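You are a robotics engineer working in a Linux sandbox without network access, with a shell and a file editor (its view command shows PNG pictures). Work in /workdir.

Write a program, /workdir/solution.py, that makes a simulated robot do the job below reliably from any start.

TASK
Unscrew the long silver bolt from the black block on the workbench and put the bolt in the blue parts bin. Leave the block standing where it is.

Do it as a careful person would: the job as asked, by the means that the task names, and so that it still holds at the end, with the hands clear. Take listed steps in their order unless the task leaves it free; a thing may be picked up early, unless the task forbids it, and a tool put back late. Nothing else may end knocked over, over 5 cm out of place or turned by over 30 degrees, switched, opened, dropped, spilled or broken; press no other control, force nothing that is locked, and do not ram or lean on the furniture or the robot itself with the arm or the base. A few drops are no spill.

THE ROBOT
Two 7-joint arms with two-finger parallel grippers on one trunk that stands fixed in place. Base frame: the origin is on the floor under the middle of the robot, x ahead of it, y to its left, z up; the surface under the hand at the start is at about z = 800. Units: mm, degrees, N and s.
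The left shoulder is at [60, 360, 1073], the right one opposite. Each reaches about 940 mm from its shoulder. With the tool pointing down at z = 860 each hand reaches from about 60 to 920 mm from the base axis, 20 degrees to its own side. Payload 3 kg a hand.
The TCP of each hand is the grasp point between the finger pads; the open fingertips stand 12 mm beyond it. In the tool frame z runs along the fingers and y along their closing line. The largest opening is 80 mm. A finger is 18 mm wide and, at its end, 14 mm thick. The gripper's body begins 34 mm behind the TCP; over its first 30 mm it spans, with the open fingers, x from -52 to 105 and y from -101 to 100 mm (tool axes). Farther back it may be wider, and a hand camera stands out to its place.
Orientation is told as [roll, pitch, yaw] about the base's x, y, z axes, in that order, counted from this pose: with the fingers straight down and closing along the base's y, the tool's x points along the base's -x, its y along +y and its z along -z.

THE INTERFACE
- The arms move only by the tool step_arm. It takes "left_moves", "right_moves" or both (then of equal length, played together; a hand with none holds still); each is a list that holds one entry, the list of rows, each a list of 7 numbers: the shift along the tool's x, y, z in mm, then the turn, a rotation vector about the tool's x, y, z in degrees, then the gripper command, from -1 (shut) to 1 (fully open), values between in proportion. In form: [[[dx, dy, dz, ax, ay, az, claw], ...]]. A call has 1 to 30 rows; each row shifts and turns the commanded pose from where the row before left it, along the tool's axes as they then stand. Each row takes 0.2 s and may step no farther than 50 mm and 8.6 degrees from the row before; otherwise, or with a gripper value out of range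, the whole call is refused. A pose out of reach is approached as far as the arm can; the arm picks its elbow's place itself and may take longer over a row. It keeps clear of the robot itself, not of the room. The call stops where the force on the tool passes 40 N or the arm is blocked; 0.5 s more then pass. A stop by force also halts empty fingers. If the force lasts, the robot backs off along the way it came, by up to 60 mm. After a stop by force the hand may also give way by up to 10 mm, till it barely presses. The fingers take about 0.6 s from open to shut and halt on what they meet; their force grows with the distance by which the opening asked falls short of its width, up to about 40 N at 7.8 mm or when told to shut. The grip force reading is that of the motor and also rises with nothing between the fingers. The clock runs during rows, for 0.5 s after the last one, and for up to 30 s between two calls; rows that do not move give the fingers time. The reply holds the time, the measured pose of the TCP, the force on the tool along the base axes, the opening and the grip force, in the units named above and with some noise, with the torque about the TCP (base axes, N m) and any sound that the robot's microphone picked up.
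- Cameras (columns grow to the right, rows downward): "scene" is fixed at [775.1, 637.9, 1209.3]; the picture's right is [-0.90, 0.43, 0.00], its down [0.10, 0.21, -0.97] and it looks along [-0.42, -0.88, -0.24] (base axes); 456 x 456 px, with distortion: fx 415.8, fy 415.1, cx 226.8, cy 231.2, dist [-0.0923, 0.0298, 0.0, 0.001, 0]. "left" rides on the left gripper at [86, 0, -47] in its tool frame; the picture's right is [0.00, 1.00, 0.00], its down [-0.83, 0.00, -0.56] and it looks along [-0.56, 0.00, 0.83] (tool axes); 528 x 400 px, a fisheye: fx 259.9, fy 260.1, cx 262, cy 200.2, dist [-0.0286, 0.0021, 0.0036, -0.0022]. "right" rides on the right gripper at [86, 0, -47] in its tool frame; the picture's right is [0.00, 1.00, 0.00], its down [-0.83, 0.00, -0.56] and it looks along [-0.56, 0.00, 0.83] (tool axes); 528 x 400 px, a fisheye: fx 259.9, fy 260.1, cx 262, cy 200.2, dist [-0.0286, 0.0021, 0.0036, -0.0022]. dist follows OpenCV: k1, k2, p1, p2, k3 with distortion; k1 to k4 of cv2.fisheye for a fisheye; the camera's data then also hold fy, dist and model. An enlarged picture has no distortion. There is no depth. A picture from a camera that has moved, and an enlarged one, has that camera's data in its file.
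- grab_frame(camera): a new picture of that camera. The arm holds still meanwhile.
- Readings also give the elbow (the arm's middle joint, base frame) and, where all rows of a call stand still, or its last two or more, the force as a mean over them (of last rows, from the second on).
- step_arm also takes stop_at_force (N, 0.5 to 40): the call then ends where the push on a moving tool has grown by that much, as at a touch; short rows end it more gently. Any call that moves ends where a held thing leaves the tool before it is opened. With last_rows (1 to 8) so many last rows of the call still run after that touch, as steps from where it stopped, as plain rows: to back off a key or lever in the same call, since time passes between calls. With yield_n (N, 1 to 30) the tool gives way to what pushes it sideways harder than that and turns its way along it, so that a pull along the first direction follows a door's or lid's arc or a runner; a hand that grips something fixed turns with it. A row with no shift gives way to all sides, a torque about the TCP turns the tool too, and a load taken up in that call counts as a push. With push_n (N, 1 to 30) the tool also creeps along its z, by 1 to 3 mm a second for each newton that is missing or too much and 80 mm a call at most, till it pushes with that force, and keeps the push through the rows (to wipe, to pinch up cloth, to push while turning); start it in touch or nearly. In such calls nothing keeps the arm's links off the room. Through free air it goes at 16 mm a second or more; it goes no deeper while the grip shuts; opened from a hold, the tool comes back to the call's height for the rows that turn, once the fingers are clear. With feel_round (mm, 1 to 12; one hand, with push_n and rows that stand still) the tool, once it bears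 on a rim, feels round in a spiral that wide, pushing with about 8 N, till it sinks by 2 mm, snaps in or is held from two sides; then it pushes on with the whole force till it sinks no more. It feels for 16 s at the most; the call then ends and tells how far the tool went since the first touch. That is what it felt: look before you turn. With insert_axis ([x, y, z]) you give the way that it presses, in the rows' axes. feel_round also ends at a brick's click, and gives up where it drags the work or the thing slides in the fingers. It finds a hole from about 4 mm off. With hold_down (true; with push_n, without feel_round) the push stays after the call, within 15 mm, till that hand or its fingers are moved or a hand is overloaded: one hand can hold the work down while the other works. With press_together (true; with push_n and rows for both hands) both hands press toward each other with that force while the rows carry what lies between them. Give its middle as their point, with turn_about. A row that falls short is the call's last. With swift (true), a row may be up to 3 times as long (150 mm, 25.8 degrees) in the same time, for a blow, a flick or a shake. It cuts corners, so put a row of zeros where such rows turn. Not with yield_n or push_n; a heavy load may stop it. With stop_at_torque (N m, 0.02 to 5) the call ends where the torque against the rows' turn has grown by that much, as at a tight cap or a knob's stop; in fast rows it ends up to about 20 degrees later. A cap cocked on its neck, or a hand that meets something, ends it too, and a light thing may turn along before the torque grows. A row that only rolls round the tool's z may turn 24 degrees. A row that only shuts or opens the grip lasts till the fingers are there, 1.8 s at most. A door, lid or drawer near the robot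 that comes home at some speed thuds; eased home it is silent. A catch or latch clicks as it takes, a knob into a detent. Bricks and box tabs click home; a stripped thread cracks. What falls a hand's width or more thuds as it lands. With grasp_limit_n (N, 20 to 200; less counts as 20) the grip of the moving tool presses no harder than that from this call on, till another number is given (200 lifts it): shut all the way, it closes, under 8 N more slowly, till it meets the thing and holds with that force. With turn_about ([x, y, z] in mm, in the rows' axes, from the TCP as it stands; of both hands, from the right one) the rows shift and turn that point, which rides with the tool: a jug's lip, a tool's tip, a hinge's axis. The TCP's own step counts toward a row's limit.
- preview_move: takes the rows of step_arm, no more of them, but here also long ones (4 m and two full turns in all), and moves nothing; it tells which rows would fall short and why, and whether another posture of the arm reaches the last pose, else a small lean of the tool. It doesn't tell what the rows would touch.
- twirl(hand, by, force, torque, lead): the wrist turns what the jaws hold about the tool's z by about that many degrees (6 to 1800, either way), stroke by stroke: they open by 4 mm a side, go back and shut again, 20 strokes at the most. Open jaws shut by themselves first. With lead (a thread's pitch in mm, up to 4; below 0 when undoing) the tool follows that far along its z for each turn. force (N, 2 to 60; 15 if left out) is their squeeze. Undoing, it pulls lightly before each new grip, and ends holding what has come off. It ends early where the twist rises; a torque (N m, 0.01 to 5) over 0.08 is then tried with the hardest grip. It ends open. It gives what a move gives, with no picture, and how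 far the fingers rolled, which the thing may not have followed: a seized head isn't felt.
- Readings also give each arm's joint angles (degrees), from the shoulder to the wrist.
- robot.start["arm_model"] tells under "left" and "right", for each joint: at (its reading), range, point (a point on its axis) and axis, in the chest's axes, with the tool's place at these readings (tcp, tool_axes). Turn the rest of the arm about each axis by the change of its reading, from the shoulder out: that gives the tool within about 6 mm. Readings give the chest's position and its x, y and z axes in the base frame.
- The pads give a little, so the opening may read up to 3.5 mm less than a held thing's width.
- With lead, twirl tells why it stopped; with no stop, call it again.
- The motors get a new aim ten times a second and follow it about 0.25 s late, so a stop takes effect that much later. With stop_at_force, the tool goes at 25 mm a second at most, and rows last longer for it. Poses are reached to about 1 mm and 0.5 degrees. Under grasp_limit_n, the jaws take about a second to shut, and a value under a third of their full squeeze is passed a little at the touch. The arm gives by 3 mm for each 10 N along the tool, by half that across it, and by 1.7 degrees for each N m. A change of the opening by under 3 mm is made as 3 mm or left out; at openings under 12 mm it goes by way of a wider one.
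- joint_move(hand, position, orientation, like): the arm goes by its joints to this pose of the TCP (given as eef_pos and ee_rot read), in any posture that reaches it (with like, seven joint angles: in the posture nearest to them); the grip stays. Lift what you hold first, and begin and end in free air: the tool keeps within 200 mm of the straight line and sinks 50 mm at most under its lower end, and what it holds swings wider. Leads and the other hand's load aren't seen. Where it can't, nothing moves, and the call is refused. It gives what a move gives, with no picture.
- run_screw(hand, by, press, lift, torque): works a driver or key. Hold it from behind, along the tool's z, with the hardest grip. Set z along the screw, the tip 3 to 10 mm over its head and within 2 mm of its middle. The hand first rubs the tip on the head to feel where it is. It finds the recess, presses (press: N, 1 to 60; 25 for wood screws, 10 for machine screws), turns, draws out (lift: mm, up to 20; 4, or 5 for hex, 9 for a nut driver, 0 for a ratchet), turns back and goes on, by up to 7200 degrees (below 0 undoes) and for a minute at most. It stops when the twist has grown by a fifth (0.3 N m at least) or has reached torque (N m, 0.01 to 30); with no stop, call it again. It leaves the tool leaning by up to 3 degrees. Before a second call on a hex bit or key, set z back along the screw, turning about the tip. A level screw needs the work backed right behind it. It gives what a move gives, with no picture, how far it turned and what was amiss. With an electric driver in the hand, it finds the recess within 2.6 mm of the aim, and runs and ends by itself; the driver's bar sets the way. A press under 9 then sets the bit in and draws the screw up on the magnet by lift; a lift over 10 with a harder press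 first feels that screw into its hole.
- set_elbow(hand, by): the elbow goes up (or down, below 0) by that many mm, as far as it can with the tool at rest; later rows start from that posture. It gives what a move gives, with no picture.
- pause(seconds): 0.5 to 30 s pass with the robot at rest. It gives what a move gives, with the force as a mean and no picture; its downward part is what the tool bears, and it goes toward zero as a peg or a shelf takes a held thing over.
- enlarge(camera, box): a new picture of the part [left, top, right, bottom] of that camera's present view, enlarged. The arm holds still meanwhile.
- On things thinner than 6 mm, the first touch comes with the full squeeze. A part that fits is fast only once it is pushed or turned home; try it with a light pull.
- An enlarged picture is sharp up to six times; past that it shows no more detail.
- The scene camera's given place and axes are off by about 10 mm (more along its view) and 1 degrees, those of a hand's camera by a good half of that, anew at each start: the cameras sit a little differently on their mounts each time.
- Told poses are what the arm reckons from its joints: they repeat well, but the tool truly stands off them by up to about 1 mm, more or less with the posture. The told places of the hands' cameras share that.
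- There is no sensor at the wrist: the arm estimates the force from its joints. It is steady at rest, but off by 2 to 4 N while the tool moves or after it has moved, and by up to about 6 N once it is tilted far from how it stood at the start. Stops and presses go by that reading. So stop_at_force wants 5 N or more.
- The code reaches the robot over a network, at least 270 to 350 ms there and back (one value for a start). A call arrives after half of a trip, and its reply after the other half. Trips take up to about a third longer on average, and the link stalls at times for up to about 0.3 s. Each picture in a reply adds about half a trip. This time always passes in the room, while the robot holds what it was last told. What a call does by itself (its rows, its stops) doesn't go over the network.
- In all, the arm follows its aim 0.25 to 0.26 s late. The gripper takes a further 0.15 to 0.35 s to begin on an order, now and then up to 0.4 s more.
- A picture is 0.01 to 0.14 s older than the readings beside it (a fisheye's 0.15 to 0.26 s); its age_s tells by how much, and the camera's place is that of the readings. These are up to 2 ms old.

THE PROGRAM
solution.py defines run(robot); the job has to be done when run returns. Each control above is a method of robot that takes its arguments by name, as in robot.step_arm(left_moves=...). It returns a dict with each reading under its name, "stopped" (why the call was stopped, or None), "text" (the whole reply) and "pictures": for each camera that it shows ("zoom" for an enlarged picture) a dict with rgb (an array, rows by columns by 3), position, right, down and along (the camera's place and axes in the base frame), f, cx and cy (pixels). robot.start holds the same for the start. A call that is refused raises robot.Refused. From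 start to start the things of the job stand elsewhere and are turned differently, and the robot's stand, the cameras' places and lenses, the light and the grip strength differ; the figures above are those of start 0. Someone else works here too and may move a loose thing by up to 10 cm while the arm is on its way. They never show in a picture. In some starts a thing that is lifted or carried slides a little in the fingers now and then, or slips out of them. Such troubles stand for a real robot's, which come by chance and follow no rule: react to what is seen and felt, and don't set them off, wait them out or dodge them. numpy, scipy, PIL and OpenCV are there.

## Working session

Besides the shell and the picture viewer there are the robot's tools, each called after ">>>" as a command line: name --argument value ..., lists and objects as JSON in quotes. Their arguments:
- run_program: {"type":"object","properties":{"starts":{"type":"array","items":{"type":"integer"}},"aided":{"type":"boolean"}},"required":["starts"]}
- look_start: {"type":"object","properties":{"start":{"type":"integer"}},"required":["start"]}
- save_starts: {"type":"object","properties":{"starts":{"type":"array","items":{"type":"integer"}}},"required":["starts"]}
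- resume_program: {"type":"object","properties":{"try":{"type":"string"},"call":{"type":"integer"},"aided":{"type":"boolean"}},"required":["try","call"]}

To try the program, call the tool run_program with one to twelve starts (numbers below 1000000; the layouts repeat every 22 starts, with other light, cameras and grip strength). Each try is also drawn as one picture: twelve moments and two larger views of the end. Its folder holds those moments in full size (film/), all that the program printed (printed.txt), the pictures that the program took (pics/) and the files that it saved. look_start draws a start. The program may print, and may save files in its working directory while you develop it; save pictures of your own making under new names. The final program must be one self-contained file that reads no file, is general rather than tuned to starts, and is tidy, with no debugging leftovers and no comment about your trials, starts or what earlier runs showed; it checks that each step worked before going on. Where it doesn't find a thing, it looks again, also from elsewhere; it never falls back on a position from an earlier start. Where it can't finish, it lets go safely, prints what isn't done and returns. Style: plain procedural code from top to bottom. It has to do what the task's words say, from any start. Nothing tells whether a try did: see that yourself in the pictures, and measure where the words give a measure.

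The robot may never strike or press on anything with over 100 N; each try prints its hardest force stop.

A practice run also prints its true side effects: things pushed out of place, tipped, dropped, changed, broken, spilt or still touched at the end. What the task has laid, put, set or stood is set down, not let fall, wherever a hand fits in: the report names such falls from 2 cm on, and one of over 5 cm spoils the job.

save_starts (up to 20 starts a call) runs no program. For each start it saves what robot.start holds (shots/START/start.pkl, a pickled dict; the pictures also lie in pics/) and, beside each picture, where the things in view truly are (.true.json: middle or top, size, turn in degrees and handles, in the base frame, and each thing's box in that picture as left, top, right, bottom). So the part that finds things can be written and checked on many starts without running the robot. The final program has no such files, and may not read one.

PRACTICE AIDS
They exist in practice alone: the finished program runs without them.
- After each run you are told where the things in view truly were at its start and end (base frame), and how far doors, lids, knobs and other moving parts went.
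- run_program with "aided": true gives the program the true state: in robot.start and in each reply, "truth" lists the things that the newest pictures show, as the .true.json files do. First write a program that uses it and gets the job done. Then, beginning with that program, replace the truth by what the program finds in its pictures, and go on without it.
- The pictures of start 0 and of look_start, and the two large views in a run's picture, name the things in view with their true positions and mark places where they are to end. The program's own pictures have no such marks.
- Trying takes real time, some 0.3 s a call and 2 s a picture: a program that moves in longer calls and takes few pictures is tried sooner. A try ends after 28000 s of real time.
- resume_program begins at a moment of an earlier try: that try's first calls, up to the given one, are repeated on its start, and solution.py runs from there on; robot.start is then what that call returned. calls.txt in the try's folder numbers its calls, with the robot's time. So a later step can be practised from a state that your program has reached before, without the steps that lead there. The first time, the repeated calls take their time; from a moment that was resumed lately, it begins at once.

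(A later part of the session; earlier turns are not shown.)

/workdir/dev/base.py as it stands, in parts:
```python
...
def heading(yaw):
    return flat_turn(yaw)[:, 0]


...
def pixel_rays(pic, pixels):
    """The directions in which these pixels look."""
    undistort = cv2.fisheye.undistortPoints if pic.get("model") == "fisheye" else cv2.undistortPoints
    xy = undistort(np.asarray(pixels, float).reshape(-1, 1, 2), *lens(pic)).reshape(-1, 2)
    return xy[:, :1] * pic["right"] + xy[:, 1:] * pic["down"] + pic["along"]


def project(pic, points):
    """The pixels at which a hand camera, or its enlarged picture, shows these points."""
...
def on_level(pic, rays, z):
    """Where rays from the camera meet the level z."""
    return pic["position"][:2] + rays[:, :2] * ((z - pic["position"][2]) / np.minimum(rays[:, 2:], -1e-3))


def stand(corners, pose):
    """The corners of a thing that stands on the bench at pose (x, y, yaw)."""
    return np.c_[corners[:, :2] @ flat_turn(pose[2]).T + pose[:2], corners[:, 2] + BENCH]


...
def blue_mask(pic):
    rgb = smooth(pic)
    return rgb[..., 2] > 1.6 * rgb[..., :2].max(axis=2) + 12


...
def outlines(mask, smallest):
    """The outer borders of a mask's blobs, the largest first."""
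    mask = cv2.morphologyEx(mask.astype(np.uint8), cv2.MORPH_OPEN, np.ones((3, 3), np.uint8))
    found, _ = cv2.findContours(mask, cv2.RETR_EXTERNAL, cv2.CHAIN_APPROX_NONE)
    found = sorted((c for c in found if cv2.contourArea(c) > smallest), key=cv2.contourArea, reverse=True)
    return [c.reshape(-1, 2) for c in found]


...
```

```bash
cd /workdir && for s in 0 1 10; do echo == $s; awk '/change/{p=1} p' runs/011_start$s/log.txt | grep -v "# lag" | cut -c1-250 | head -60; done
```

```text
== 0
28 47.1 step_arm r {'right_moves': 18, 'stop_at_force': 5} [461.8, 81.7, 916.6] [-0.2, 0.2, 0.6] F [0.6, -0.5, 0.8] o 0.0 19.2 j7 56.0   stopped in row 6 (right hand): the force on the tool changed by as much as was asked; the commanded pose now lies
   # top 904.6
29 48.2 step_arm r {'right_moves': 1} [461.4, 81.7, 927.2] [-0.1, 0.1, 0.7] F [-0.7, -0.5, -1.5] o 0.0 19.4 j7 55.5    
30 50.0 step_arm r {'right_moves': 3} [461.5, 81.6, 926.9] [-0.2, 0.1, 0.6] F [-0.7, -0.5, -1.5] o 22.0 0.1 j7 55.6    
31 51.9 step_arm r {'right_moves': 1, 'stop_at_force': 8} [460.8, 81.5, 902.9] [-0.2, 0.2, 0.6] F [-0.2, 0.2, 0.0] o 22.0 0.1 j7 56.6    
32 grab_frame r {}
   T bolt [463, 82, 880] y-90 t0; bin [654, -297, 838] y27 t0; block [470, 100, 834] y-90 t0
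   # fit 8 [476.6  98.1 180.1] [0.6, inf, inf]
33 54.5 step_arm r {'right_moves': 3} [460.8, 81.4, 902.4] [-0.3, 0.1, 0.6] F [0.1, -0.1, 1.1] o 10.0 40.7 j7 56.7    
34 57.5 step_arm r {'right_moves': 11, 'push_n': 8} [462.0, 81.4, 902.5] [0.1, -0.3, 60.6] F [0.3, -1.9, 7.6] o 10.0 39.8 j7 0.6    
   # rise 60 0.1
35 59.8 step_arm r {'right_moves': 3} [462.0, 81.3, 902.5] [0.2, -0.3, 60.5] F [-0.3, 0.3, 0.6] o 21.2 0.1 j7 0.6    
36 62.3 step_arm r {'right_moves': 8} [461.3, 81.4, 898.8] [0.2, 0.2, 0.2] F [0.3, 1.2, -0.6] o 21.2 0.0 j7 56.4    
37 63.4 step_arm r {'right_moves': 1} [461.1, 81.8, 903.1] [0.2, 0.1, 0.6] F [0.2, -0.1, 1.1] o 21.2 0.1 j7 55.9    
38 grab_frame r {}
   T bolt [463, 82, 880] y-30 t0; bin [654, -297, 838] y27 t0; block [470, 100, 834] y-90 t0
   # fit 8 [476.8  97.9 180.1] [0.6, inf, inf]
39 65.9 step_arm r {'right_moves': 3} [461.0, 81.9, 903.1] [-0.1, -0.3, 0.6] F [0.6, 2.2, 0.9] o 10.0 40.1 j7 56.5    
40 72.6 step_arm r {'right_moves': 29, 'push_n': 8} [462.4, 83.0, 903.4] [0.0, 0.0, -119.2] F [1.8, 2.3, 7.7] o 10.0 39.7 j7 -164.5    
   # rise 240 0.3
41 74.7 step_arm r {'right_moves': 3} [462.4, 82.5, 903.5] [0.1, 0.1, -119.1] F [-0.1, 0.4, 0.0] o 21.2 0.1 j7 -164.5    
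42 81.6 step_arm r {'right_moves': 30} [461.5, 81.9, 900.2] [-0.1, -0.1, 8.2] F [-0.9, 0.1, 0.4] o 21.2 0.0 j7 47.8    
43 82.7 step_arm r {'right_moves': 1} [461.1, 81.9, 900.1] [-0.1, -0.1, 0.5] F [-0.1, -0.6, -0.6] o 21.2 0.1 j7 55.0    
44 83.8 step_arm r {'right_moves': 1} [461.0, 81.7, 903.4] [-0.1, -0.1, 0.7] F [0.6, -0.5, -0.4] o 21.2 0.0 j7 54.7    
45 grab_frame r {}
   T bolt [462, 81, 881] y-149 t0; bin [654, -297, 838] y27 t0; block [470, 99, 834] y-92 t0
   # fit 8 [476.7  97.2 359.3] [0.5, inf, inf]
46 86.4 step_arm r {'right_moves': 3} [461.0, 81.7, 903.3] [-0.1, -0.1, 0.7] F [0.6, -0.6, -0.5] o 10.0 40.3 j7 54.7    
47 93.1 step_arm r {'right_moves': 29, 'push_n': 8} [461.6, 82.8, 903.9] [0.0, 0.0, -119.1] F [1.8, -0.5, 5.3] o 10.0 40.1 j7 -166.3    
   # rise 240 0.6
48 95.4 step_arm r {'right_moves': 3} [461.5, 82.8, 903.9] [0.0, 0.0, -119.1] F [0.4, -0.4, -0.4] o 21.2 0.0 j7 -166.3    
49 102.3 step_arm r {'right_moves': 30} [461.6, 81.7, 900.7] [0.0, -0.1, 8.5] F [0.4, 0.0, 0.7] o 21.2 0.2 j7 46.4    
50 103.4 step_arm r {'right_moves': 1} [461.5, 81.6, 900.2] [0.0, 0.0, 0.8] F [-0.3, -0.4, -0.3] o 21.2 0.1 j7 53.5    
51 104.4 step_arm r {'right_moves': 1} [461.5, 81.3, 904.7] [0.0, 0.0, 1.0] F [-0.9, -0.6, -0.1] o 21.2 0.1 j7 53.2    
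52 grab_frame r {}
   T bolt [461, 82, 882] y91 t0; bin [654, -297, 838] y27 t0; block [470, 99, 834] y-92 t0
   # fit 8 [476.3  97.8 178.8] [0.5, inf, inf]
53 107.0 step_arm r {'right_moves': 3} [461.4, 81.5, 904.6] [0.0, 0.0, 1.0] F [-0.9, 0.2, -0.2] o 10.0 39.8 j7 53.2    
54 113.7 step_arm r {'right_moves': 29, 'push_n': 8} [461.2, 82.2, 905.2] [0.3, -0.1, -119.0] F [-1.1, -2.9, 9.6] o 10.0 39.3 j7 -167.6    
   # rise 240 0.6
55 116.1 step_arm r {'right_moves': 3} [461.1, 82.0, 905.2] [0.3, -0.1, -119.0] F [-0.2, -0.3, 0.0] o 21.2 0.0 j7 -167.6    
56 123.0 step_arm r {'right_moves': 30} [461.3, 81.6, 902.0] [0.2, 0.1, 8.3] F [-0.7, -0.6, 0.8] o 21.2 0.1 j7 45.5    
57 124.0 step_arm r {'right_moves': 1} [461.6, 81.2, 901.8] [0.2, 0.2, 0.3] F [0.6, 0.7, 0.3] o 21.2 0.0 j7 53.0    
58 125.2 step_arm r {'right_moves': 1} [461.9, 81.3, 904.9] [0.2, 0.1, 0.5] F [0.0, 0.1, -0.1] o 21.2 0.0 j7 52.7    
59 grab_frame r {}
   T bolt [461, 82, 883] y-29 t0; bin [654, -297, 838] y27 t0; block [470, 99, 834] y-92 t0
   # fit 8 [476.5  97.7 179. ] [0.5, inf, inf]
60 127.7 step_arm r {'right_moves': 3} [461.3, 81.7, 905.8] [0.1, 0.1, 0.5] F [-0.7, 1.0, 1.4] o 10.0 40.0 j7 52.8    
61 134.4 step_arm r {'right_moves': 29, 'push_n': 8} [461.6, 82.1, 906.2] [0.2, 0.2, -119.4] F [-0.8, -0.5, 9.4] o 10.0 40.3 j7 -168.3    
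   # rise 240 0.4
62 136.7 step_arm r {'right_moves': 3} [461.6, 81.9, 906.3] [0.1, 0.1, -119.5] F [0.2, -0.5, -0.3] o 21.2 0.2 j7 -168.3    
63 143.7 step_arm r {'right_moves': 30} [461.4, 81.7, 903.0] [-0.1, 0.0, 0.4] F [0.8, 0.9, -0.4] o 21.2 0.0 j7 52.8    
64 144.8 step_arm r {'right_moves': 1} [460.9, 81.6, 906.2] [-0.1, 0.1, 0.7] F [-1.6, 0.1, -0.6] o 21.2 0.1 j7 52.4    
65 grab_frame r {}
   T bolt [462, 81, 883] y-149 t0; bin [654, -297, 838] y27 t0; block [469, 99, 834] y-92 t0
   # fit 8 [476.3  97.1 359.2] [0.5, inf, inf]
66 147.4 step_arm r {'right_moves': 3} [460.9, 81.5, 905.9] [0.0, 0.1, 0.7] F [-1.6, -0.2, -0.6] o 10.0 40.1 j7 52.4    
67 154.1 step_arm r {'right_moves': 29, 'push_n': 8} [461.6, 82.5, 906.8] [0.1, 0.3, -119.2] F [0.1, -0.4, 7.6] o 10.0 40.3 j7 -169.2    
   # rise 240 0.9
68 156.4 step_arm r {'right_moves': 3} [461.5, 82.4, 906.7] [0.1, 0.2, -119.3] F [-0.1, -0.4, 0.0] o 21.2 0.1 j7 -169.2    
== 1
26 45.3 step_arm r {'right_moves': 18, 'stop_at_force': 5} [512.0, 81.9, 916.6] [0.2, 0.1, 0.8] F [1.3, -0.7, 0.9] o 0.0 16.4 j7 49.4   stopped in row 12 (right hand): the force on the tool changed by as much as was asked; the commanded pose now lies
   # top 904.6
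27 46.4 step_arm r {'right_moves': 1} [511.9, 81.9, 925.9] [0.2, 0.1, 0.7] F [-0.7, -1.2, -1.5] o 0.0 16.3 j7 49.2    
28 48.1 step_arm r {'right_moves': 3} [511.9, 81.7, 926.8] [0.2, 0.1, 0.8] F [-1.1, -1.0, -2.1] o 22.0 0.0 j7 49.2    
29 49.9 step_arm r {'right_moves': 1, 'stop_at_force': 8} [511.9, 81.9, 902.2] [0.2, 0.1, 0.7] F [1.2, -0.1, 1.0] o 22.0 0.1 j7 49.8    
30 grab_frame r {}
   T bolt [512, 82, 880] y-90 t0; bin [708, -212, 838] y-116 t0; block [520, 100, 834] y-90 t0
   # fit 8 [516.2  98.6 182.3] [1.4, inf, inf]
31 52.4 step_arm r {'right_moves': 3} [511.8, 82.0, 902.3] [0.2, 0.1, 0.8] F [1.0, 0.7, 0.9] o 10.5 21.0 j7 49.8    
32 55.5 step_arm r {'right_moves': 11, 'push_n': 8} [512.6, 81.7, 902.2] [-0.1, -0.1, 60.5] F [-0.3, -1.3, 10.1] o 10.5 21.2 j7 -5.4    
   # rise 60 -0.1
33 57.7 step_arm r {'right_moves': 3} [512.6, 81.6, 902.2] [-0.1, -0.1, 60.4] F [0.9, 0.1, 0.0] o 21.3 0.1 j7 -5.4    
34 60.1 step_arm r {'right_moves': 8} [511.4, 81.2, 897.0] [0.2, 0.0, 0.4] F [1.1, -0.3, -1.3] o 21.3 0.0 j7 50.0    
35 61.2 step_arm r {'right_moves': 1} [512.4, 81.4, 903.3] [0.1, 0.0, 0.6] F [1.1, -0.7, -1.6] o 21.3 0.0 j7 49.7    
36 grab_frame r {}
   T bolt [513, 83, 880] y-30 t0; bin [708, -212, 838] y-116 t0; block [520, 100, 834] y-90 t0
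   # fit 8 [516.2  97.8 271.5] [0.6, inf, inf]
37 64.0 step_arm r {'right_moves': 3} [512.3, 81.6, 903.2] [0.1, 0.0, 0.6] F [1.2, -0.4, -1.3] o 10.5 21.0 j7 49.7    
38 70.6 step_arm r {'right_moves': 29, 'push_n': 8} [512.7, 83.0, 902.9] [0.3, 0.4, -119.8] F [4.6, 0.8, 8.9] o 10.5 20.7 j7 -170.5    
   # rise 240 -0.3
39 72.9 step_arm r {'right_moves': 3} [512.9, 82.9, 902.9] [0.3, 0.3, -119.9] F [1.6, -1.6, 1.4] o 21.3 0.1 j7 -170.5    
40 79.8 step_arm r {'right_moves': 30} [511.8, 82.0, 898.0] [-0.1, 0.1, 0.3] F [1.7, -0.7, -0.1] o 21.3 0.1 j7 49.4    
41 80.9 step_arm r {'right_moves': 1} [511.7, 81.9, 903.7] [-0.1, 0.0, 0.5] F [0.6, -0.8, -0.2] o 21.3 0.0 j7 49.1    
42 grab_frame r {}
   T bolt [512, 82, 881] y-150 t0; bin [708, -212, 838] y-116 t0; block [520, 100, 834] y-90 t0
   # fit 8 [516.   97.3  90. ] [0.7, inf, inf]
43 83.4 step_arm r {'right_moves': 3} [511.7, 82.0, 903.7] [-0.2, 0.1, 0.5] F [1.1, -0.2, -0.1] o 10.5 20.8 j7 49.1    
44 90.1 step_arm r {'right_moves': 29, 'push_n': 8} [513.0, 82.9, 903.6] [0.1, 0.0, -119.5] F [2.6, 1.3, 5.5] o 10.5 21.1 j7 -172.0    
   # rise 240 -0.1
45 92.3 step_arm r {'right_moves': 3} [513.1, 82.7, 903.5] [0.2, -0.2, -119.4] F [1.2, -0.8, -0.9] o 21.3 0.1 j7 -172.0    
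46 99.2 step_arm r {'right_moves': 30} [511.8, 82.0, 899.0] [0.1, -0.1, 8.3] F [1.9, 0.6, -1.3] o 21.3 0.0 j7 41.2    
47 100.2 step_arm r {'right_moves': 1} [512.2, 81.6, 898.9] [0.1, -0.1, 0.6] F [0.3, -1.2, 0.4] o 21.3 0.0 j7 48.4    
48 101.3 step_arm r {'right_moves': 1} [512.0, 81.7, 905.1] [0.1, -0.1, 0.8] F [1.3, 0.0, -0.5] o 21.3 0.0 j7 48.1    
49 grab_frame r {}
   T bolt [513, 82, 882] y91 t0; bin [708, -212, 838] y-116 t0; block [520, 100, 834] y-91 t0
   # fit 8 [515.9  96.8  90. ] [0.6, inf, inf]
50 103.7 step_arm r {'right_moves': 3} [512.0, 81.8, 904.7] [0.1, -0.1, 0.3] F [2.4, 0.5, -0.4] o 10.5 20.5 j7 48.6    
51 110.3 step_arm r {'right_moves': 29, 'push_n': 8} [512.8, 83.0, 904.4] [0.3, 0.1, -119.4] F [4.3, 0.7, 8.6] o 10.5 21.5 j7 -172.5    
   # rise 240 -0.3
52 112.4 step_arm r {'right_moves': 3} [512.8, 83.1, 904.5] [0.2, 0.0, -119.5] F [1.6, -1.1, -0.1] o 21.3 0.1 j7 -172.5    
53 119.3 step_arm r {'right_moves': 30} [512.0, 81.6, 899.6] [0.0, 0.4, 8.2] F [1.6, -0.6, -0.5] o 21.3 0.0 j7 40.6    
54 120.4 step_arm r {'right_moves': 1} [511.6, 81.9, 899.8] [0.1, 0.4, 0.6] F [2.1, -0.9, -1.1] o 21.3 0.0 j7 47.7    
55 121.4 step_arm r {'right_moves': 1} [511.8, 82.1, 905.0] [0.1, 0.4, 0.7] F [1.1, -0.2, -2.0] o 21.3 0.1 j7 47.5    
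56 grab_frame r {}
   T bolt [512, 83, 883] y-30 t0; bin [708, -212, 838] y-116 t0; block [520, 100, 834] y-91 t0
   # fit 8 [516.1  97.9 270. ] [0.6, inf, inf]
57 123.9 step_arm r {'right_moves': 3} [511.7, 82.4, 905.4] [-0.3, 0.0, 0.7] F [0.7, -0.8, -1.7] o 10.5 21.1 j7 48.1    
58 130.6 step_arm r {'right_moves': 29, 'push_n': 8} [512.9, 82.9, 905.1] [0.3, 0.3, -119.7] F [2.6, 2.0, 8.5] o 10.5 21.3 j7 -172.8    
   # rise 240 -0.3
59 132.8 step_arm r {'right_moves': 3} [513.1, 82.7, 905.1] [0.3, 0.2, -119.7] F [0.3, -1.2, -1.4] o 21.3 0.1 j7 -172.7    
60 139.7 step_arm r {'right_moves': 30} [512.1, 81.8, 901.0] [-0.2, 0.1, 0.1] F [1.9, 0.0, -2.0] o 21.3 0.2 j7 48.3    
61 140.7 step_arm r {'right_moves': 1} [511.8, 81.9, 906.0] [-0.2, 0.0, 0.4] F [1.6, -0.2, -0.8] o 21.3 0.0 j7 48.0    
62 grab_frame r {}
   T bolt [512, 82, 883] y-150 t0; bin [708, -212, 838] y-116 t0; block [520, 100, 834] y-92 t0
   # fit 8 [516.   96.9  89.5] [0.6, inf, inf]
63 143.2 step_arm r {'right_moves': 3} [511.8, 81.9, 905.7] [-0.3, 0.1, 0.4] F [1.4, 0.2, -1.1] o 10.5 21.2 j7 48.0    
64 149.9 step_arm r {'right_moves': 29, 'push_n': 8} [512.7, 82.9, 905.5] [-0.1, 0.1, -119.5] F [2.6, -0.2, 9.0] o 10.5 21.2 j7 -173.4    
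   # rise 240 -0.2
65 152.1 step_arm r {'right_moves': 3} [512.7, 82.8, 905.5] [-0.1, 0.0, -119.6] F [0.8, -0.7, 0.0] o 21.3 0.1 j7 -173.4    
66 159.0 step_arm r {'right_moves': 30} [511.3, 82.0, 901.3] [0.2, 0.2, 0.3] F [1.4, 1.1, -2.5] o 21.3 0.2 j7 47.7    
== 10
26 40.1 step_arm l {'left_moves': 18, 'stop_at_force': 5} [513.3, 132.0, 915.8] [0.0, -0.2, -179.2] F [0.1, -0.5, 1.4] o 0.0 35.0 j7 -149.6   stopped in row 8 (left hand): the force on the tool changed by as much as was asked; the commanded pose now 
   # top 903.8
27 41.1 step_arm l {'left_moves': 1} [513.0, 132.3, 925.5] [0.1, -0.1, -179.2] F [-0.2, 0.2, -0.7] o 0.0 35.0 j7 -150.2    
28 42.8 step_arm l {'left_moves': 3} [513.0, 132.3, 925.7] [0.1, -0.1, -179.2] F [-0.5, 0.1, -0.4] o 21.9 0.1 j7 -150.2    
29 44.6 step_arm l {'left_moves': 1, 'stop_at_force': 8} [512.9, 132.2, 902.1] [0.0, -0.1, -179.2] F [-0.2, 0.5, 1.7] o 21.9 0.0 j7 -148.8    
30 grab_frame l {}
   T bolt [513, 132, 880] y-90 t0; bin [430, -12, 838] y-68 t0; block [520, 150, 834] y-90 t0
   # fit 8 [517.7 153.9 182.6] [0.8, inf, inf]
31 47.1 step_arm l {'left_moves': 3} [512.9, 132.3, 902.3] [0.2, -0.1, -179.2] F [-0.1, 0.9, 2.0] o 10.0 45.0 j7 -148.9    
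32 50.4 step_arm l {'left_moves': 11, 'push_n': 8} [513.2, 131.8, 902.5] [0.1, 0.0, -119.2] F [-2.9, 1.4, 6.5] o 10.0 45.6 j7 -89.8    
   # rise 60 0.2
33 52.7 step_arm l {'left_moves': 3} [513.1, 131.8, 902.5] [0.2, 0.0, -119.3] F [-0.8, -0.3, -0.5] o 21.1 0.1 j7 -89.8    
34 55.1 step_arm l {'left_moves': 8} [512.9, 131.5, 899.9] [0.1, 0.0, -179.2] F [-1.2, 0.3, 1.1] o 21.1 0.0 j7 -148.4    
35 56.2 step_arm l {'left_moves': 1} [512.5, 132.6, 901.7] [0.1, 0.0, -179.0] F [-0.9, 0.0, 0.6] o 21.1 0.0 j7 -148.4    
36 grab_frame l {}
   T bolt [513, 131, 880] y-31 t0; bin [430, -12, 838] y-68 t0; block [520, 149, 834] y-89 t0
   # fit 8 [518.2 153.2   3.5] [0.9, inf, inf]
37 58.7 step_arm l {'left_moves': 3} [512.3, 132.4, 901.5] [0.1, 0.0, -179.0] F [-0.9, -0.7, 0.8] o 10.0 45.0 j7 -148.4    
38 65.3 step_arm l {'left_moves': 29, 'push_n': 8} [513.2, 131.9, 902.2] [-0.1, -0.3, 60.9] F [0.5, -0.4, 7.1] o 10.0 45.3 j7 87.9    
   # rise 240 0.7
39 67.6 step_arm l {'left_moves': 3} [513.3, 131.9, 902.3] [0.0, -0.2, 60.8] F [-0.1, -0.1, -0.4] o 21.1 0.0 j7 87.9    
40 74.5 step_arm l {'left_moves': 30} [512.3, 131.8, 898.0] [-0.2, 0.2, -171.4] F [-0.1, 0.6, 1.5] o 21.1 0.0 j7 -139.7    
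41 75.6 step_arm l {'left_moves': 1} [512.6, 131.6, 898.2] [0.0, -0.2, -179.2] F [-0.1, 0.7, 1.2] o 21.1 0.0 j7 -147.7    
42 76.7 step_arm l {'left_moves': 1} [512.8, 131.4, 901.7] [0.0, -0.1, -179.3] F [-0.7, 0.6, 0.5] o 21.1 0.1 j7 -148.1    
43 grab_frame l {}
   T bolt [513, 131, 881] y-150 t0; bin [430, -12, 838] y-68 t0; block [521, 149, 834] y-89 t0
   # fit 8 [518.6 153.1 184. ] [0.8, inf, inf]
44 79.1 step_arm l {'left_moves': 3} [512.7, 131.3, 901.7] [-0.1, -0.1, -179.3] F [-0.8, -0.2, 0.5] o 10.0 45.4 j7 -148.0    
45 85.7 step_arm l {'left_moves': 29, 'push_n': 8} [513.4, 132.1, 902.9] [-0.3, -0.2, 60.9] F [-1.0, 1.6, 8.1] o 10.0 45.1 j7 88.2    
   # rise 240 1.2
46 88.0 step_arm l {'left_moves': 3} [513.3, 132.1, 902.9] [-0.2, -0.2, 60.8] F [-0.8, -0.1, 0.2] o 21.1 0.0 j7 88.0    
47 95.0 step_arm l {'left_moves': 30} [512.5, 131.6, 898.6] [0.0, -0.1, -171.4] F [0.2, -0.5, -0.3] o 21.1 0.1 j7 -139.9    
48 96.0 step_arm l {'left_moves': 1} [512.5, 131.6, 898.7] [0.0, -0.1, -178.9] F [-0.8, -1.5, 0.3] o 21.1 0.0 j7 -147.2    
49 97.0 step_arm l {'left_moves': 1} [513.2, 132.3, 903.5] [0.1, -0.1, -179.0] F [-0.9, -0.9, 0.3] o 21.1 0.1 j7 -147.8    
50 grab_frame l {}
   T bolt [513, 131, 882] y90 t0; bin [430, -12, 838] y-68 t0; block [520, 149, 834] y-89 t0
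   # fit 8 [518.2 153.1 183.7] [0.8, inf, inf]
51 99.3 step_arm l {'left_moves': 3} [513.2, 132.2, 903.3] [0.0, -0.1, -179.0] F [-0.7, -1.6, 0.4] o 10.0 44.8 j7 -147.6    
52 105.9 step_arm l {'left_moves': 29, 'push_n': 8} [513.7, 131.5, 903.9] [0.1, -0.1, 60.7] F [-1.4, -2.2, 5.4] o 10.0 44.9 j7 88.1    
   # rise 240 0.6
53 108.3 step_arm l {'left_moves': 3} [513.7, 131.4, 903.9] [0.1, -0.1, 60.7] F [-0.6, -1.0, 0.2] o 21.1 0.0 j7 88.2    
54 115.2 step_arm l {'left_moves': 30} [512.8, 132.1, 900.4] [-0.1, -0.1, -179.3] F [-0.6, 0.0, -0.5] o 21.1 0.2 j7 -147.3    
55 116.2 step_arm l {'left_moves': 1} [512.8, 132.2, 904.5] [-0.1, -0.1, -179.0] F [-0.3, -0.6, -0.8] o 21.1 0.0 j7 -147.4    
56 grab_frame l {}
   T bolt [514, 131, 883] y-29 t0; bin [430, -12, 838] y-68 t0; block [521, 149, 834] y-88 t0
   # fit 8 [518.7 153.  184.4] [0.8, inf, inf]
57 118.7 step_arm l {'left_moves': 3} [512.9, 132.0, 904.5] [-0.2, -0.1, -179.0] F [-0.3, -1.0, -1.0] o 10.0 45.2 j7 -147.3    
58 125.4 step_arm l {'left_moves': 29, 'push_n': 8} [514.3, 132.3, 905.1] [-0.3, 0.2, 61.0] F [-1.0, 2.4, 8.5] o 10.0 44.5 j7 87.9    
   # rise 240 0.6
59 127.7 step_arm l {'left_moves': 3} [514.3, 132.4, 905.2] [-0.3, 0.2, 61.0] F [-0.8, 0.2, 0.6] o 21.1 0.0 j7 87.9    
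60 134.5 step_arm l {'left_moves': 30} [513.2, 131.9, 900.8] [-0.2, -0.1, -171.4] F [-0.6, -0.2, -0.1] o 21.1 0.1 j7 -139.5    
61 135.5 step_arm l {'left_moves': 1} [513.1, 131.9, 900.8] [-0.2, -0.1, -179.2] F [-1.1, -0.7, -0.3] o 21.1 0.0 j7 -147.0    
62 136.6 step_arm l {'left_moves': 1} [512.9, 132.0, 904.8] [-0.2, -0.1, -179.1] F [-1.2, -0.4, -1.0] o 21.1 0.0 j7 -147.2    
63 grab_frame l {}
   T bolt [514, 132, 883] y-149 t0; bin [430, -12, 838] y-68 t0; block [521, 149, 834] y-88 t0
   # fit 8 [518.8 153.2 184.5] [0.8, inf, inf]
64 139.0 step_arm l {'left_moves': 3} [513.0, 131.7, 905.0] [0.1, 0.0, -179.1] F [-1.1, -1.0, -0.8] o 10.0 45.3 j7 -147.5    
65 145.6 step_arm l {'left_moves': 29, 'push_n': 8} [513.9, 132.2, 905.6] [-0.1, -0.1, 61.0] F [-2.3, 1.9, 7.5] o 10.0 44.8 j7 88.6    
   # rise 240 0.6
66 148.1 step_arm l {'left_moves': 3} [513.9, 132.3, 905.6] [-0.1, -0.1, 61.0] F [-1.9, 0.1, -0.5] o 21.1 0.0 j7 88.6    
```

```bash
cd /workdir && cat > dev/tail.sh <<'E'
#!/bin/bash
# usage: tail.sh rundir pattern [n]
awk -v pat="$2" '$0 ~ pat {p=1} p' runs/$1/log.txt | grep -v "# lag" | sed -e "s/step_arm //; s/'[a-z]*_moves': //; s/stopped in row/STOP/; s/the force on the tool changed.*/force/; s/'stop_at_force'/saf/; s/ j7 [-0-9.]*//; s/, /,/g" | cut -c1-150 | head -${3:-30}
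E
chmod +x dev/tail.sh; for s in 5 8; do echo == $s; dev/tail.sh 011_start$s "# change" 100 | grep -E "fit|grab|T " | head -24; done
```

```text
== 5
104 grab_frame r {}
   T bolt [640,-11,918] y-175 t1; bin [661,-7,838] y-25 t0; block [472,100,834] y-92 t0
   # fit 14 [ 6.559e+02  5.000e-01 -2.430e+01] [9.6]
105 grab_frame l {}
   T bolt [640,-11,918] y-176 t1; bin [661,-7,838] y-25 t0; block [472,100,834] y-92 t0
   # fit 14 [655.5 -14.3  65.5] [5.4]
107 grab_frame r {}
   T bolt [662,-1,918] y95 t1; bin [661,-7,838] y-25 t0; block [472,100,834] y-92 t0
   # fit 14 [ 6.664e+02 -4.000e-01  3.350e+02] [8.3]
108 grab_frame l {}
   T bolt [661,-1,918] y95 t1; bin [661,-7,838] y-25 t0; block [472,100,834] y-92 t0
   # fit 14 [655.6 -14.5  66. ] [5.3]
110 grab_frame r {}
   T bolt [661,-1,918] y95 t1; bin [661,-7,838] y-25 t0; block [472,100,834] y-92 t0
   # fit 14 [ 6.666e+02 -1.000e-01  3.350e+02] [8.5]
111 grab_frame l {}
   T bolt [662,-1,918] y95 t1; bin [661,-7,838] y-25 t0; block [472,100,834] y-92 t0
   # fit 14 [655.9 -14.6  65.8] [5.2]
113 grab_frame r {}
   T bolt [662,0,918] y95 t1; bin [661,-7,838] y-25 t0; block [472,100,834] y-92 t0
   # fit 14 [ 6.666e+02 -2.000e-01  3.350e+02] [8.4]
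114 grab_frame l {}
   T bolt [663,0,918] y95 t1; bin [661,-7,838] y-25 t0; block [472,100,834] y-92 t0
   # fit 14 [655.9 -14.6  65.8] [5.2]
== 8
120 grab_frame r {}
   T bolt [504,-221,922] y142 t1; bin [497,-237,838] y51 t0; block [470,49,834] y-91 t0
   # fit 14 [ 497.1 -236.4   51.6] [7.4]
121 grab_frame l {}
   T bolt [504,-221,922] y142 t1; bin [497,-237,838] y51 t0; block [470,49,834] y-91 t0
   # fit 14 [ 487.8 -220.9  120. ] [18.1]
123 grab_frame r {}
   T bolt [505,-221,1081] y142 t1; bin [497,-237,838] y51 t0; block [470,49,834] y-91 t0
   # fit 14 [ 492.9 -238.8   51.4] [2.5]
125 grab_frame r {}
   T bolt [502,-228,921] y141 t1; bin [497,-237,838] y51 t0; block [470,49,834] y-91 t0
   # fit 14 [ 496.8 -235.6   51.3] [7.9]
126 grab_frame l {}
   T bolt [502,-227,921] y141 t1; bin [497,-237,838] y51 t0; block [470,49,834] y-91 t0
   # fit 14 [ 487.8 -220.8  120. ] [18.1]
128 grab_frame r {}
   T bolt [503,-228,1080] y141 t1; bin [497,-237,838] y51 t0; block [470,49,834] y-91 t0
   # fit 14 [ 492.8 -238.9   51.6] [2.4]
130 grab_frame r {}
   T bolt [502,-227,920] y141 t2; bin [497,-237,838] y51 t0; block [470,49,834] y-91 t0
   # fit 14 [ 497.2 -235.3   51.4] [7.9]
131 grab_frame l {}
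   T bolt [502,-227,920] y141 t1; bin [497,-237,838] y51 t0; block [470,49,834] y-91 t0
   # fit 14 [ 487.8 -220.9  120. ] [18.1]
```

```bash
cd /workdir && for s in 0 1 10; do echo == $s; dev/tail.sh 011_start$s "# change" 24; done
```

```text
== 0
   # change 0.17934745589537499
119 301.3 r {1} [461.9,82.0,940.4] [0.1,0.1,-119.3] F [0.5,-0.5,0.1] o 10.0 39.6    
120 305.4 r {16} [650.4,-276.2,940.7] [0.1,-0.2,116.3] F [0.0,-0.2,2.2] o 9.6 40.3    
121 grab_frame r {}
   T bolt [650,-276,914] y-154 t0; bin [654,-297,838] y27 t0; block [470,99,834] y-91 t0
   # fit 14 [ 647.4 -283.6  207. ] [4.0]
122 309.3 r {12} [650.9,-290.7,940.4] [0.0,0.3,27.2] F [0.8,1.3,-0.2] o 9.6 39.9    
123 313.1 r {3,saf: 8} [650.9,-290.4,867.6] [0.0,0.1,27.2] F [0.5,0.4,1.0] o 9.6 39.8    
124 317.4 r {22,saf: 5} [651.5,-290.9,854.0] [0.0,0.1,27.2] F [0.0,-0.1,1.4] o 9.6 39.9   STOP 17 (right hand): force
125 grab_frame r {}
   T bolt [651,-291,827] y117 t0; bin [654,-297,838] y27 t0; block [470,99,834] y-91 t0
126 319.9 r {3} [651.6,-291.0,854.0] [0.0,0.1,27.2] F [0.1,-0.2,1.3] o 16.0 0.1    
127 323.0 r {11,saf: 6} [637.7,-264.0,846.3] [0.0,0.1,27.2] F [0.5,-0.6,1.1] o 16.0 0.0    
128 324.4 r {3} [637.4,-264.0,939.8] [0.1,0.1,27.2] F [0.7,-0.2,0.7] o 16.0 0.1    
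129 326.0 r {3} [673.8,-270.6,1000.0] [0.1,0.2,27.2] F [0.8,-1.0,0.5] o 16.0 0.1    
130 grab_frame r {}
   T bolt [619,-281,807] y-109 t87; bin [648,-284,838] y27 t0
   # fit 14 [ 646.4 -269.9  207.3] [3.5]
131 enlarge r {'box': [162,9,362,209]}
   T bolt [619,-281,807] y-109 t87; bin [648,-284,838] y27 t0
== 1
   # change 0.14332972109735925
113 290.7 r {1} [512.0,82.5,940.2] [-0.3,-0.3,-119.6] F [1.9,-0.4,-1.3] o 10.5 20.9    
114 296.1 r {23} [708.2,-207.7,939.8] [0.0,0.0,64.9] F [1.4,-0.4,-0.3] o 10.5 21.3    
115 grab_frame r {}
   T bolt [709,-207,916] y155 t0; bin [708,-212,838] y-116 t0; block [520,100,834] y-92 t0
   # fit 14 [ 719.4 -224.4   65.2] [2.1]
116 297.8 r {1} [712.9,-220.9,940.0] [0.0,-0.1,65.3] F [1.2,-0.6,-1.1] o 10.5 21.4    
117 301.6 r {3,saf: 8} [712.4,-220.9,866.3] [0.0,-0.1,65.3] F [1.3,0.7,-1.6] o 10.5 20.8    
118 306.3 r {21,saf: 5} [713.2,-221.1,851.0] [0.0,-0.1,65.3] F [2.9,0.2,0.0] o 10.5 20.7   STOP 20 (right hand): force
119 grab_frame r {}
   T bolt [713,-221,827] y155 t1; bin [708,-212,838] y-116 t0; block [520,100,834] y-92 t0
120 308.9 r {3} [712.3,-220.6,850.9] [0.0,-0.1,65.3] F [1.9,0.8,-0.7] o 16.4 0.2    
121 311.9 r {11,saf: 6} [738.6,-233.5,846.3] [0.1,-0.1,65.3] F [1.0,-0.9,-1.0] o 16.4 0.2    
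122 313.4 r {3} [739.1,-233.4,940.8] [0.1,-0.1,65.3] F [1.9,-0.1,-2.2] o 16.4 0.1    
123 314.8 r {3} [732.4,-196.6,1000.1] [0.0,0.0,65.3] F [1.2,-0.3,-2.4] o 16.4 0.0    
124 grab_frame r {}
   T bolt [729,-245,807] y147 t87; bin [721,-220,838] y-114 t0; block [520,100,834] y-92 t0
   # fit 14 [ 732.9 -231.5   66.4] [1.6]
125 enlarge r {'box': [161,7,361,207]}
   T bolt [729,-245,807] y147 t87; bin [721,-220,838] y-114 t0; block [520,100,834] y-92 t0
== 10
   # change 0.11268025857782198
123 310.3 l {1} [513.5,132.5,939.8] [0.1,-0.1,60.8] F [-1.4,0.1,-0.7] o 10.0 45.0    
124 314.5 l {17} [436.3,-33.5,940.2] [0.1,0.0,-66.7] F [0.1,0.2,-0.7] o 10.0 45.4    
125 grab_frame l {}
   T bolt [436,-33,918] y83 t1; bin [430,-12,838] y-68 t0; block [521,149,834] y-88 t0
   # fit 14 [437.8  -9.  111.3] [2.2]
126 316.2 l {1} [430.3,-12.0,939.9] [0.0,0.0,-68.6] F [-0.2,-1.4,0.0] o 10.0 45.0    
127 319.9 l {3,saf: 8} [430.0,-11.7,867.0] [0.1,0.0,-68.7] F [-1.0,1.0,0.1] o 10.0 45.4    
128 325.1 l {22,saf: 5} [430.7,-11.8,849.2] [0.1,0.0,-68.7] F [-0.4,0.9,0.4] o 10.0 45.0   STOP 22 (left hand): force
129 grab_frame l {}
   T bolt [431,-11,827] y81 t1; bin [430,-12,838] y-68 t0; block [521,149,834] y-88 t0
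130 327.5 l {3} [429.7,-12.1,849.7] [0.1,0.0,-68.7] F [0.0,0.9,-0.1] o 16.2 0.0    
131 330.5 l {11,saf: 6} [457.6,-1.5,846.0] [0.1,0.0,-68.6] F [-1.4,1.2,0.4] o 16.2 0.1    
132 332.0 l {3} [457.2,-1.2,939.8] [0.0,0.0,-68.7] F [-0.5,0.6,-0.7] o 16.2 0.1    
133 333.6 l {3} [449.4,-37.5,1000.3] [0.1,0.1,-68.7] F [-1.0,0.7,-1.0] o 16.2 0.1    
134 grab_frame l {}
   T bolt [448,-4,807] y99 t87; bin [437,-8,838] y-69 t0; block [521,149,834] y-88 t0
   # fit 14 [444.   -7.9 111.1] [1.9]
135 enlarge l {'box': [161,6,361,206]}
   T bolt [448,-4,807] y99 t87; bin [437,-8,838] y-69 t0; block [521,149,834] y-88 t0
```

```bash
cd /workdir && cat > dev/pk.py <<'E'
import sys, pickle, cv2, numpy as np
from PIL import Image, ImageDraw
# usage: pk.py out cols scale pkl...
out=sys.argv[1]; cols=int(sys.argv[2]); sc=float(sys.argv[3]); fs=sys.argv[4:]
ims=[Image.fromarray(pickle.load(open(f,'rb'))[0]['rgb']) for f in fs]
ims=[i.resize((int(i.width*sc),int(i.height*sc))) for i in ims]
w=max(i.width for i in ims); h=max(i.height for i in ims)
M=Image.new('RGB',(w*cols,h*((len(ims)+cols-1)//cols)))
for j,(im,f) in enumerate(zip(ims,fs)):
    ImageDraw.Draw(im).text((3,3),f.replace('runs/','')[-32:],fill=(255,255,0))
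    M.paste(im,((j%cols)*w,(j//cols)*h))
M.save(out)
E
python3 dev/pk.py /tmp/m.png 3 1 runs/011_start5/p104* runs/011_start5/p107* runs/011_start5/p105* runs/011_start8/p120* runs/011_start0/p121* runs/011_start1/p115* runs/011_start0/p130* runs/011_start1/p124* runs/011_start10/p134*
```

```text
(no output)
```

View /tmp/m.png

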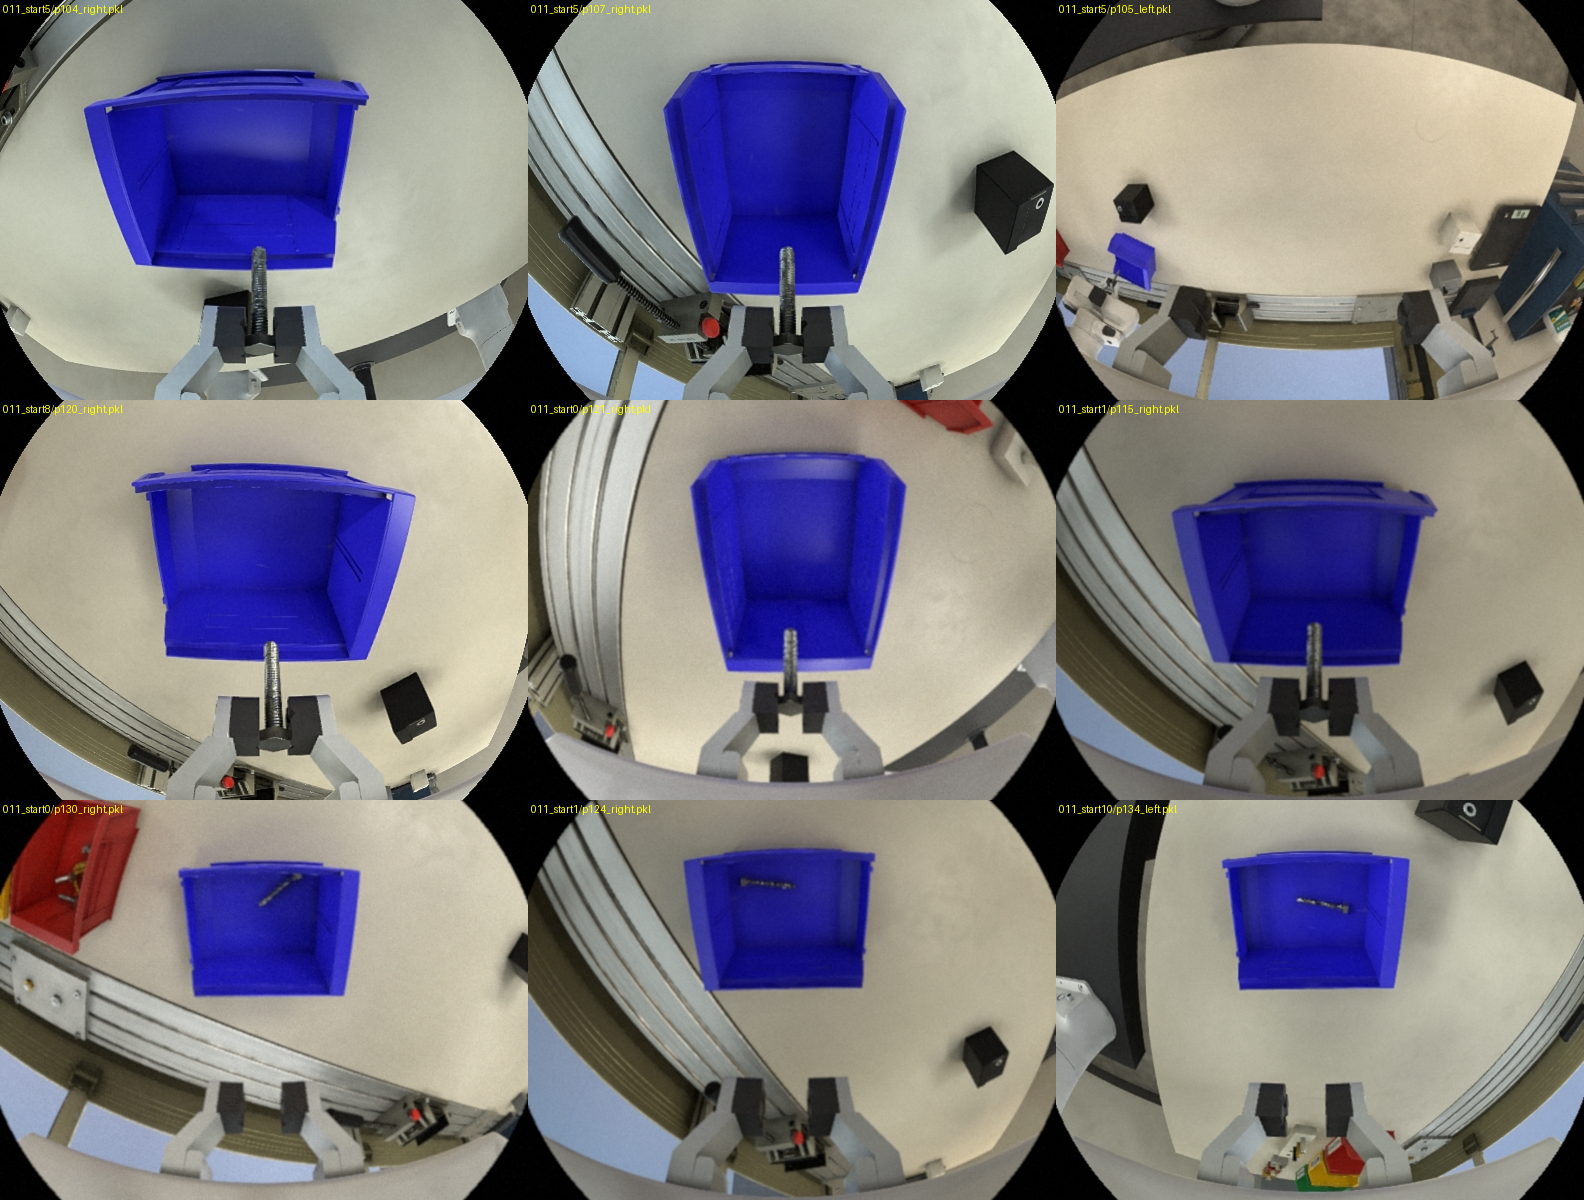

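```bash
cd /workdir && cat > dev/bincal.py <<'E'
import sys, glob, pickle, numpy as np
sys.path.insert(0,'dev')
import base as B
from scipy.optimize import least_squares
data=[]
for f in sorted(glob.glob('runs/0*/p*_left.pkl')+glob.glob('runs/0*/p*_right.pkl')):
    pic,T=pickle.load(open(f,'rb'))
    if not T: continue
    t=[t for t in T if t['name']=='parts bin' and t['centre'][1]>-400]
    if not t: continue
    t=t[0]
    m=B.blue_mask(pic)
    c=B.project(pic,np.array(t['centre']))[0]
    os_=[o for o in B.outlines(m,300) if np.linalg.norm(o.mean(0)-c)<60]
    if not os_: continue
    o=os_[0]
    if o.min()<3 or o[:,0].max()>524 or o[:,1].max()>305: continue
    rays=B.pixel_rays(pic,o)
    ang=np.degrees(np.arccos(-(rays/np.linalg.norm(rays,axis=1)[:,None])[:,2]))
    if ang.max()>66: continue
    key=(f.split('/')[1],tuple(np.round(pic['position']/30)),tuple(np.round(np.array(pic['right'])*3)))
    if key in [d[0] for d in data]: continue
    data.append((key,f,pic['position'],rays,np.array([*t['centre'][:2],t['yaw']],float)))
print(len(data))
pickle.dump(data,open('/tmp/bindata.pkl','wb'))
compass=np.array([B.heading(a) for a in range(0,360,10)])
def ext(pos,rays): return (B.on_level({'position':pos},rays,838)@compass.T).max(0)
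E=[ext(d[2],d[3]) for d in data]
def model(p):
    p=p.reshape(-1,3); return np.array([[s*x,y,z] for x,y,z in p for s in(-1,1)])
p0=np.array([[46,50,0],[51,69,66],[51,69,76],[51,-52,76],[51,-69,55],[48,-69,14],[46,-42,0],[51,-40,3],[51,40,3]],float)
n=p0.size
def res(v):
    M=model(v[:n]); P=v[n:].reshape(-1,3); r=[]
    for d,e,p in zip(data,E,P):
        dist=np.linalg.norm(d[2]-[*d[4][:2],838])
        r.append((ext(d[2],B.stand(M,d[4]+p)-d[2])-e)*250/dist)
        r.append(p*[.5*250/dist,.5*250/dist,1])
    r.append((v[:n]-p0.ravel())*0.05)
    return np.concatenate(r)
import scipy.sparse as sp
S=sp.lil_matrix((39*len(data)+n,n+3*len(data)));S[:,:n]=1
for i in range(len(data)): S[39*i:39*i+39,n+3*i:n+3*i+3]=1
f=least_squares(res,np.r_[p0.ravel(),np.zeros(3*len(data))],jac_sparsity=S,loss='soft_l1',max_nfev=60)
np.set_printoptions(suppress=True,linewidth=200)
print(f.x[:n].reshape(-1,3).round(1))
r=res(f.x)[:-n].reshape(len(data),39)
print(np.sqrt((r[:,:36]**2).mean(1)).round(1))
print(f.x[n:].reshape(-1,3).std(0))
E
python3 dev/bincal.py
```

```text
77
[[ 50.1  57.4  18.9]
 [ 52.2  58.4  56.3]
 [ 50.   67.6  77.1]
 [ 50.3 -54.8  76.6]
 [ 51.6 -58.6  58.5]
 [ 43.4 -65.9  14.1]
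 [ 49.4 -35.3   7.8]
 [ 51.2 -46.7  11.5]
 [ 52.7  46.6  11.7]]
[ 4.4  0.9  0.6  2.   0.6  1.4  6.3  1.  16.9  2.1  2.2  1.7  0.6  1.3  2.6  0.6  4.4  1.   0.6  2.1  0.6  4.1  1.   0.6  1.7  0.6  2.6  7.8  3.5  4.6  1.   6.7  3.3  0.5  1.2  0.9  0.9  0.7  2.
  4.7  1.2  1.1  0.8  5.3  2.9  1.9  0.6  0.4  1.1  0.6  1.   4.4  1.3  0.7  1.  17.2  1.1 16.1  1.3  1.1  5.1 10.2  4.8  1.7  0.7  2.3  2.8  1.5  1.   3.4 10.6  2.9  1.1  0.6  1.2  2.2  1.7]
[14.3122028   7.37880109  0.68602952]
```

```bash
cd /workdir && cat >> dev/bincal.py <<'E'
import cv2
e=np.sqrt((r[:,:36]**2).mean(1)); M=model(f.x[:n]); P=f.x[n:].reshape(-1,3)
tiles=[]
for i in np.argsort(-e)[:20]:
    pic,_=pickle.load(open(data[i][1],'rb'))
    im=cv2.resize(pic['rgb'],None,fx=2,fy=2)
    px=B.project(pic,B.stand(M,data[i][4]+P[i]))*2
    for q in px: cv2.circle(im,tuple(int(a) for a in q),2,(255,0,0),-1)
    c=px.mean(0).astype(int); h=int(max(70,np.ptp(px,axis=0).max()*0.6))
    t=cv2.resize(cv2.getRectSubPix(im,(2*h,2*h),(float(c[0]),float(c[1]))),(280,280))
    cv2.putText(t,'%s %.1f'%(data[i][1][5:-8],e[i]),(2,12),0,0.42,(255,255,0)); tiles.append(t)
cv2.imwrite('/tmp/m.png',np.vstack([np.hstack(tiles[i:i+5]) for i in range(0,20,5)])[...,::-1])
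E
python3 dev/bincal.py >/dev/null
```

```text
(no output)
```

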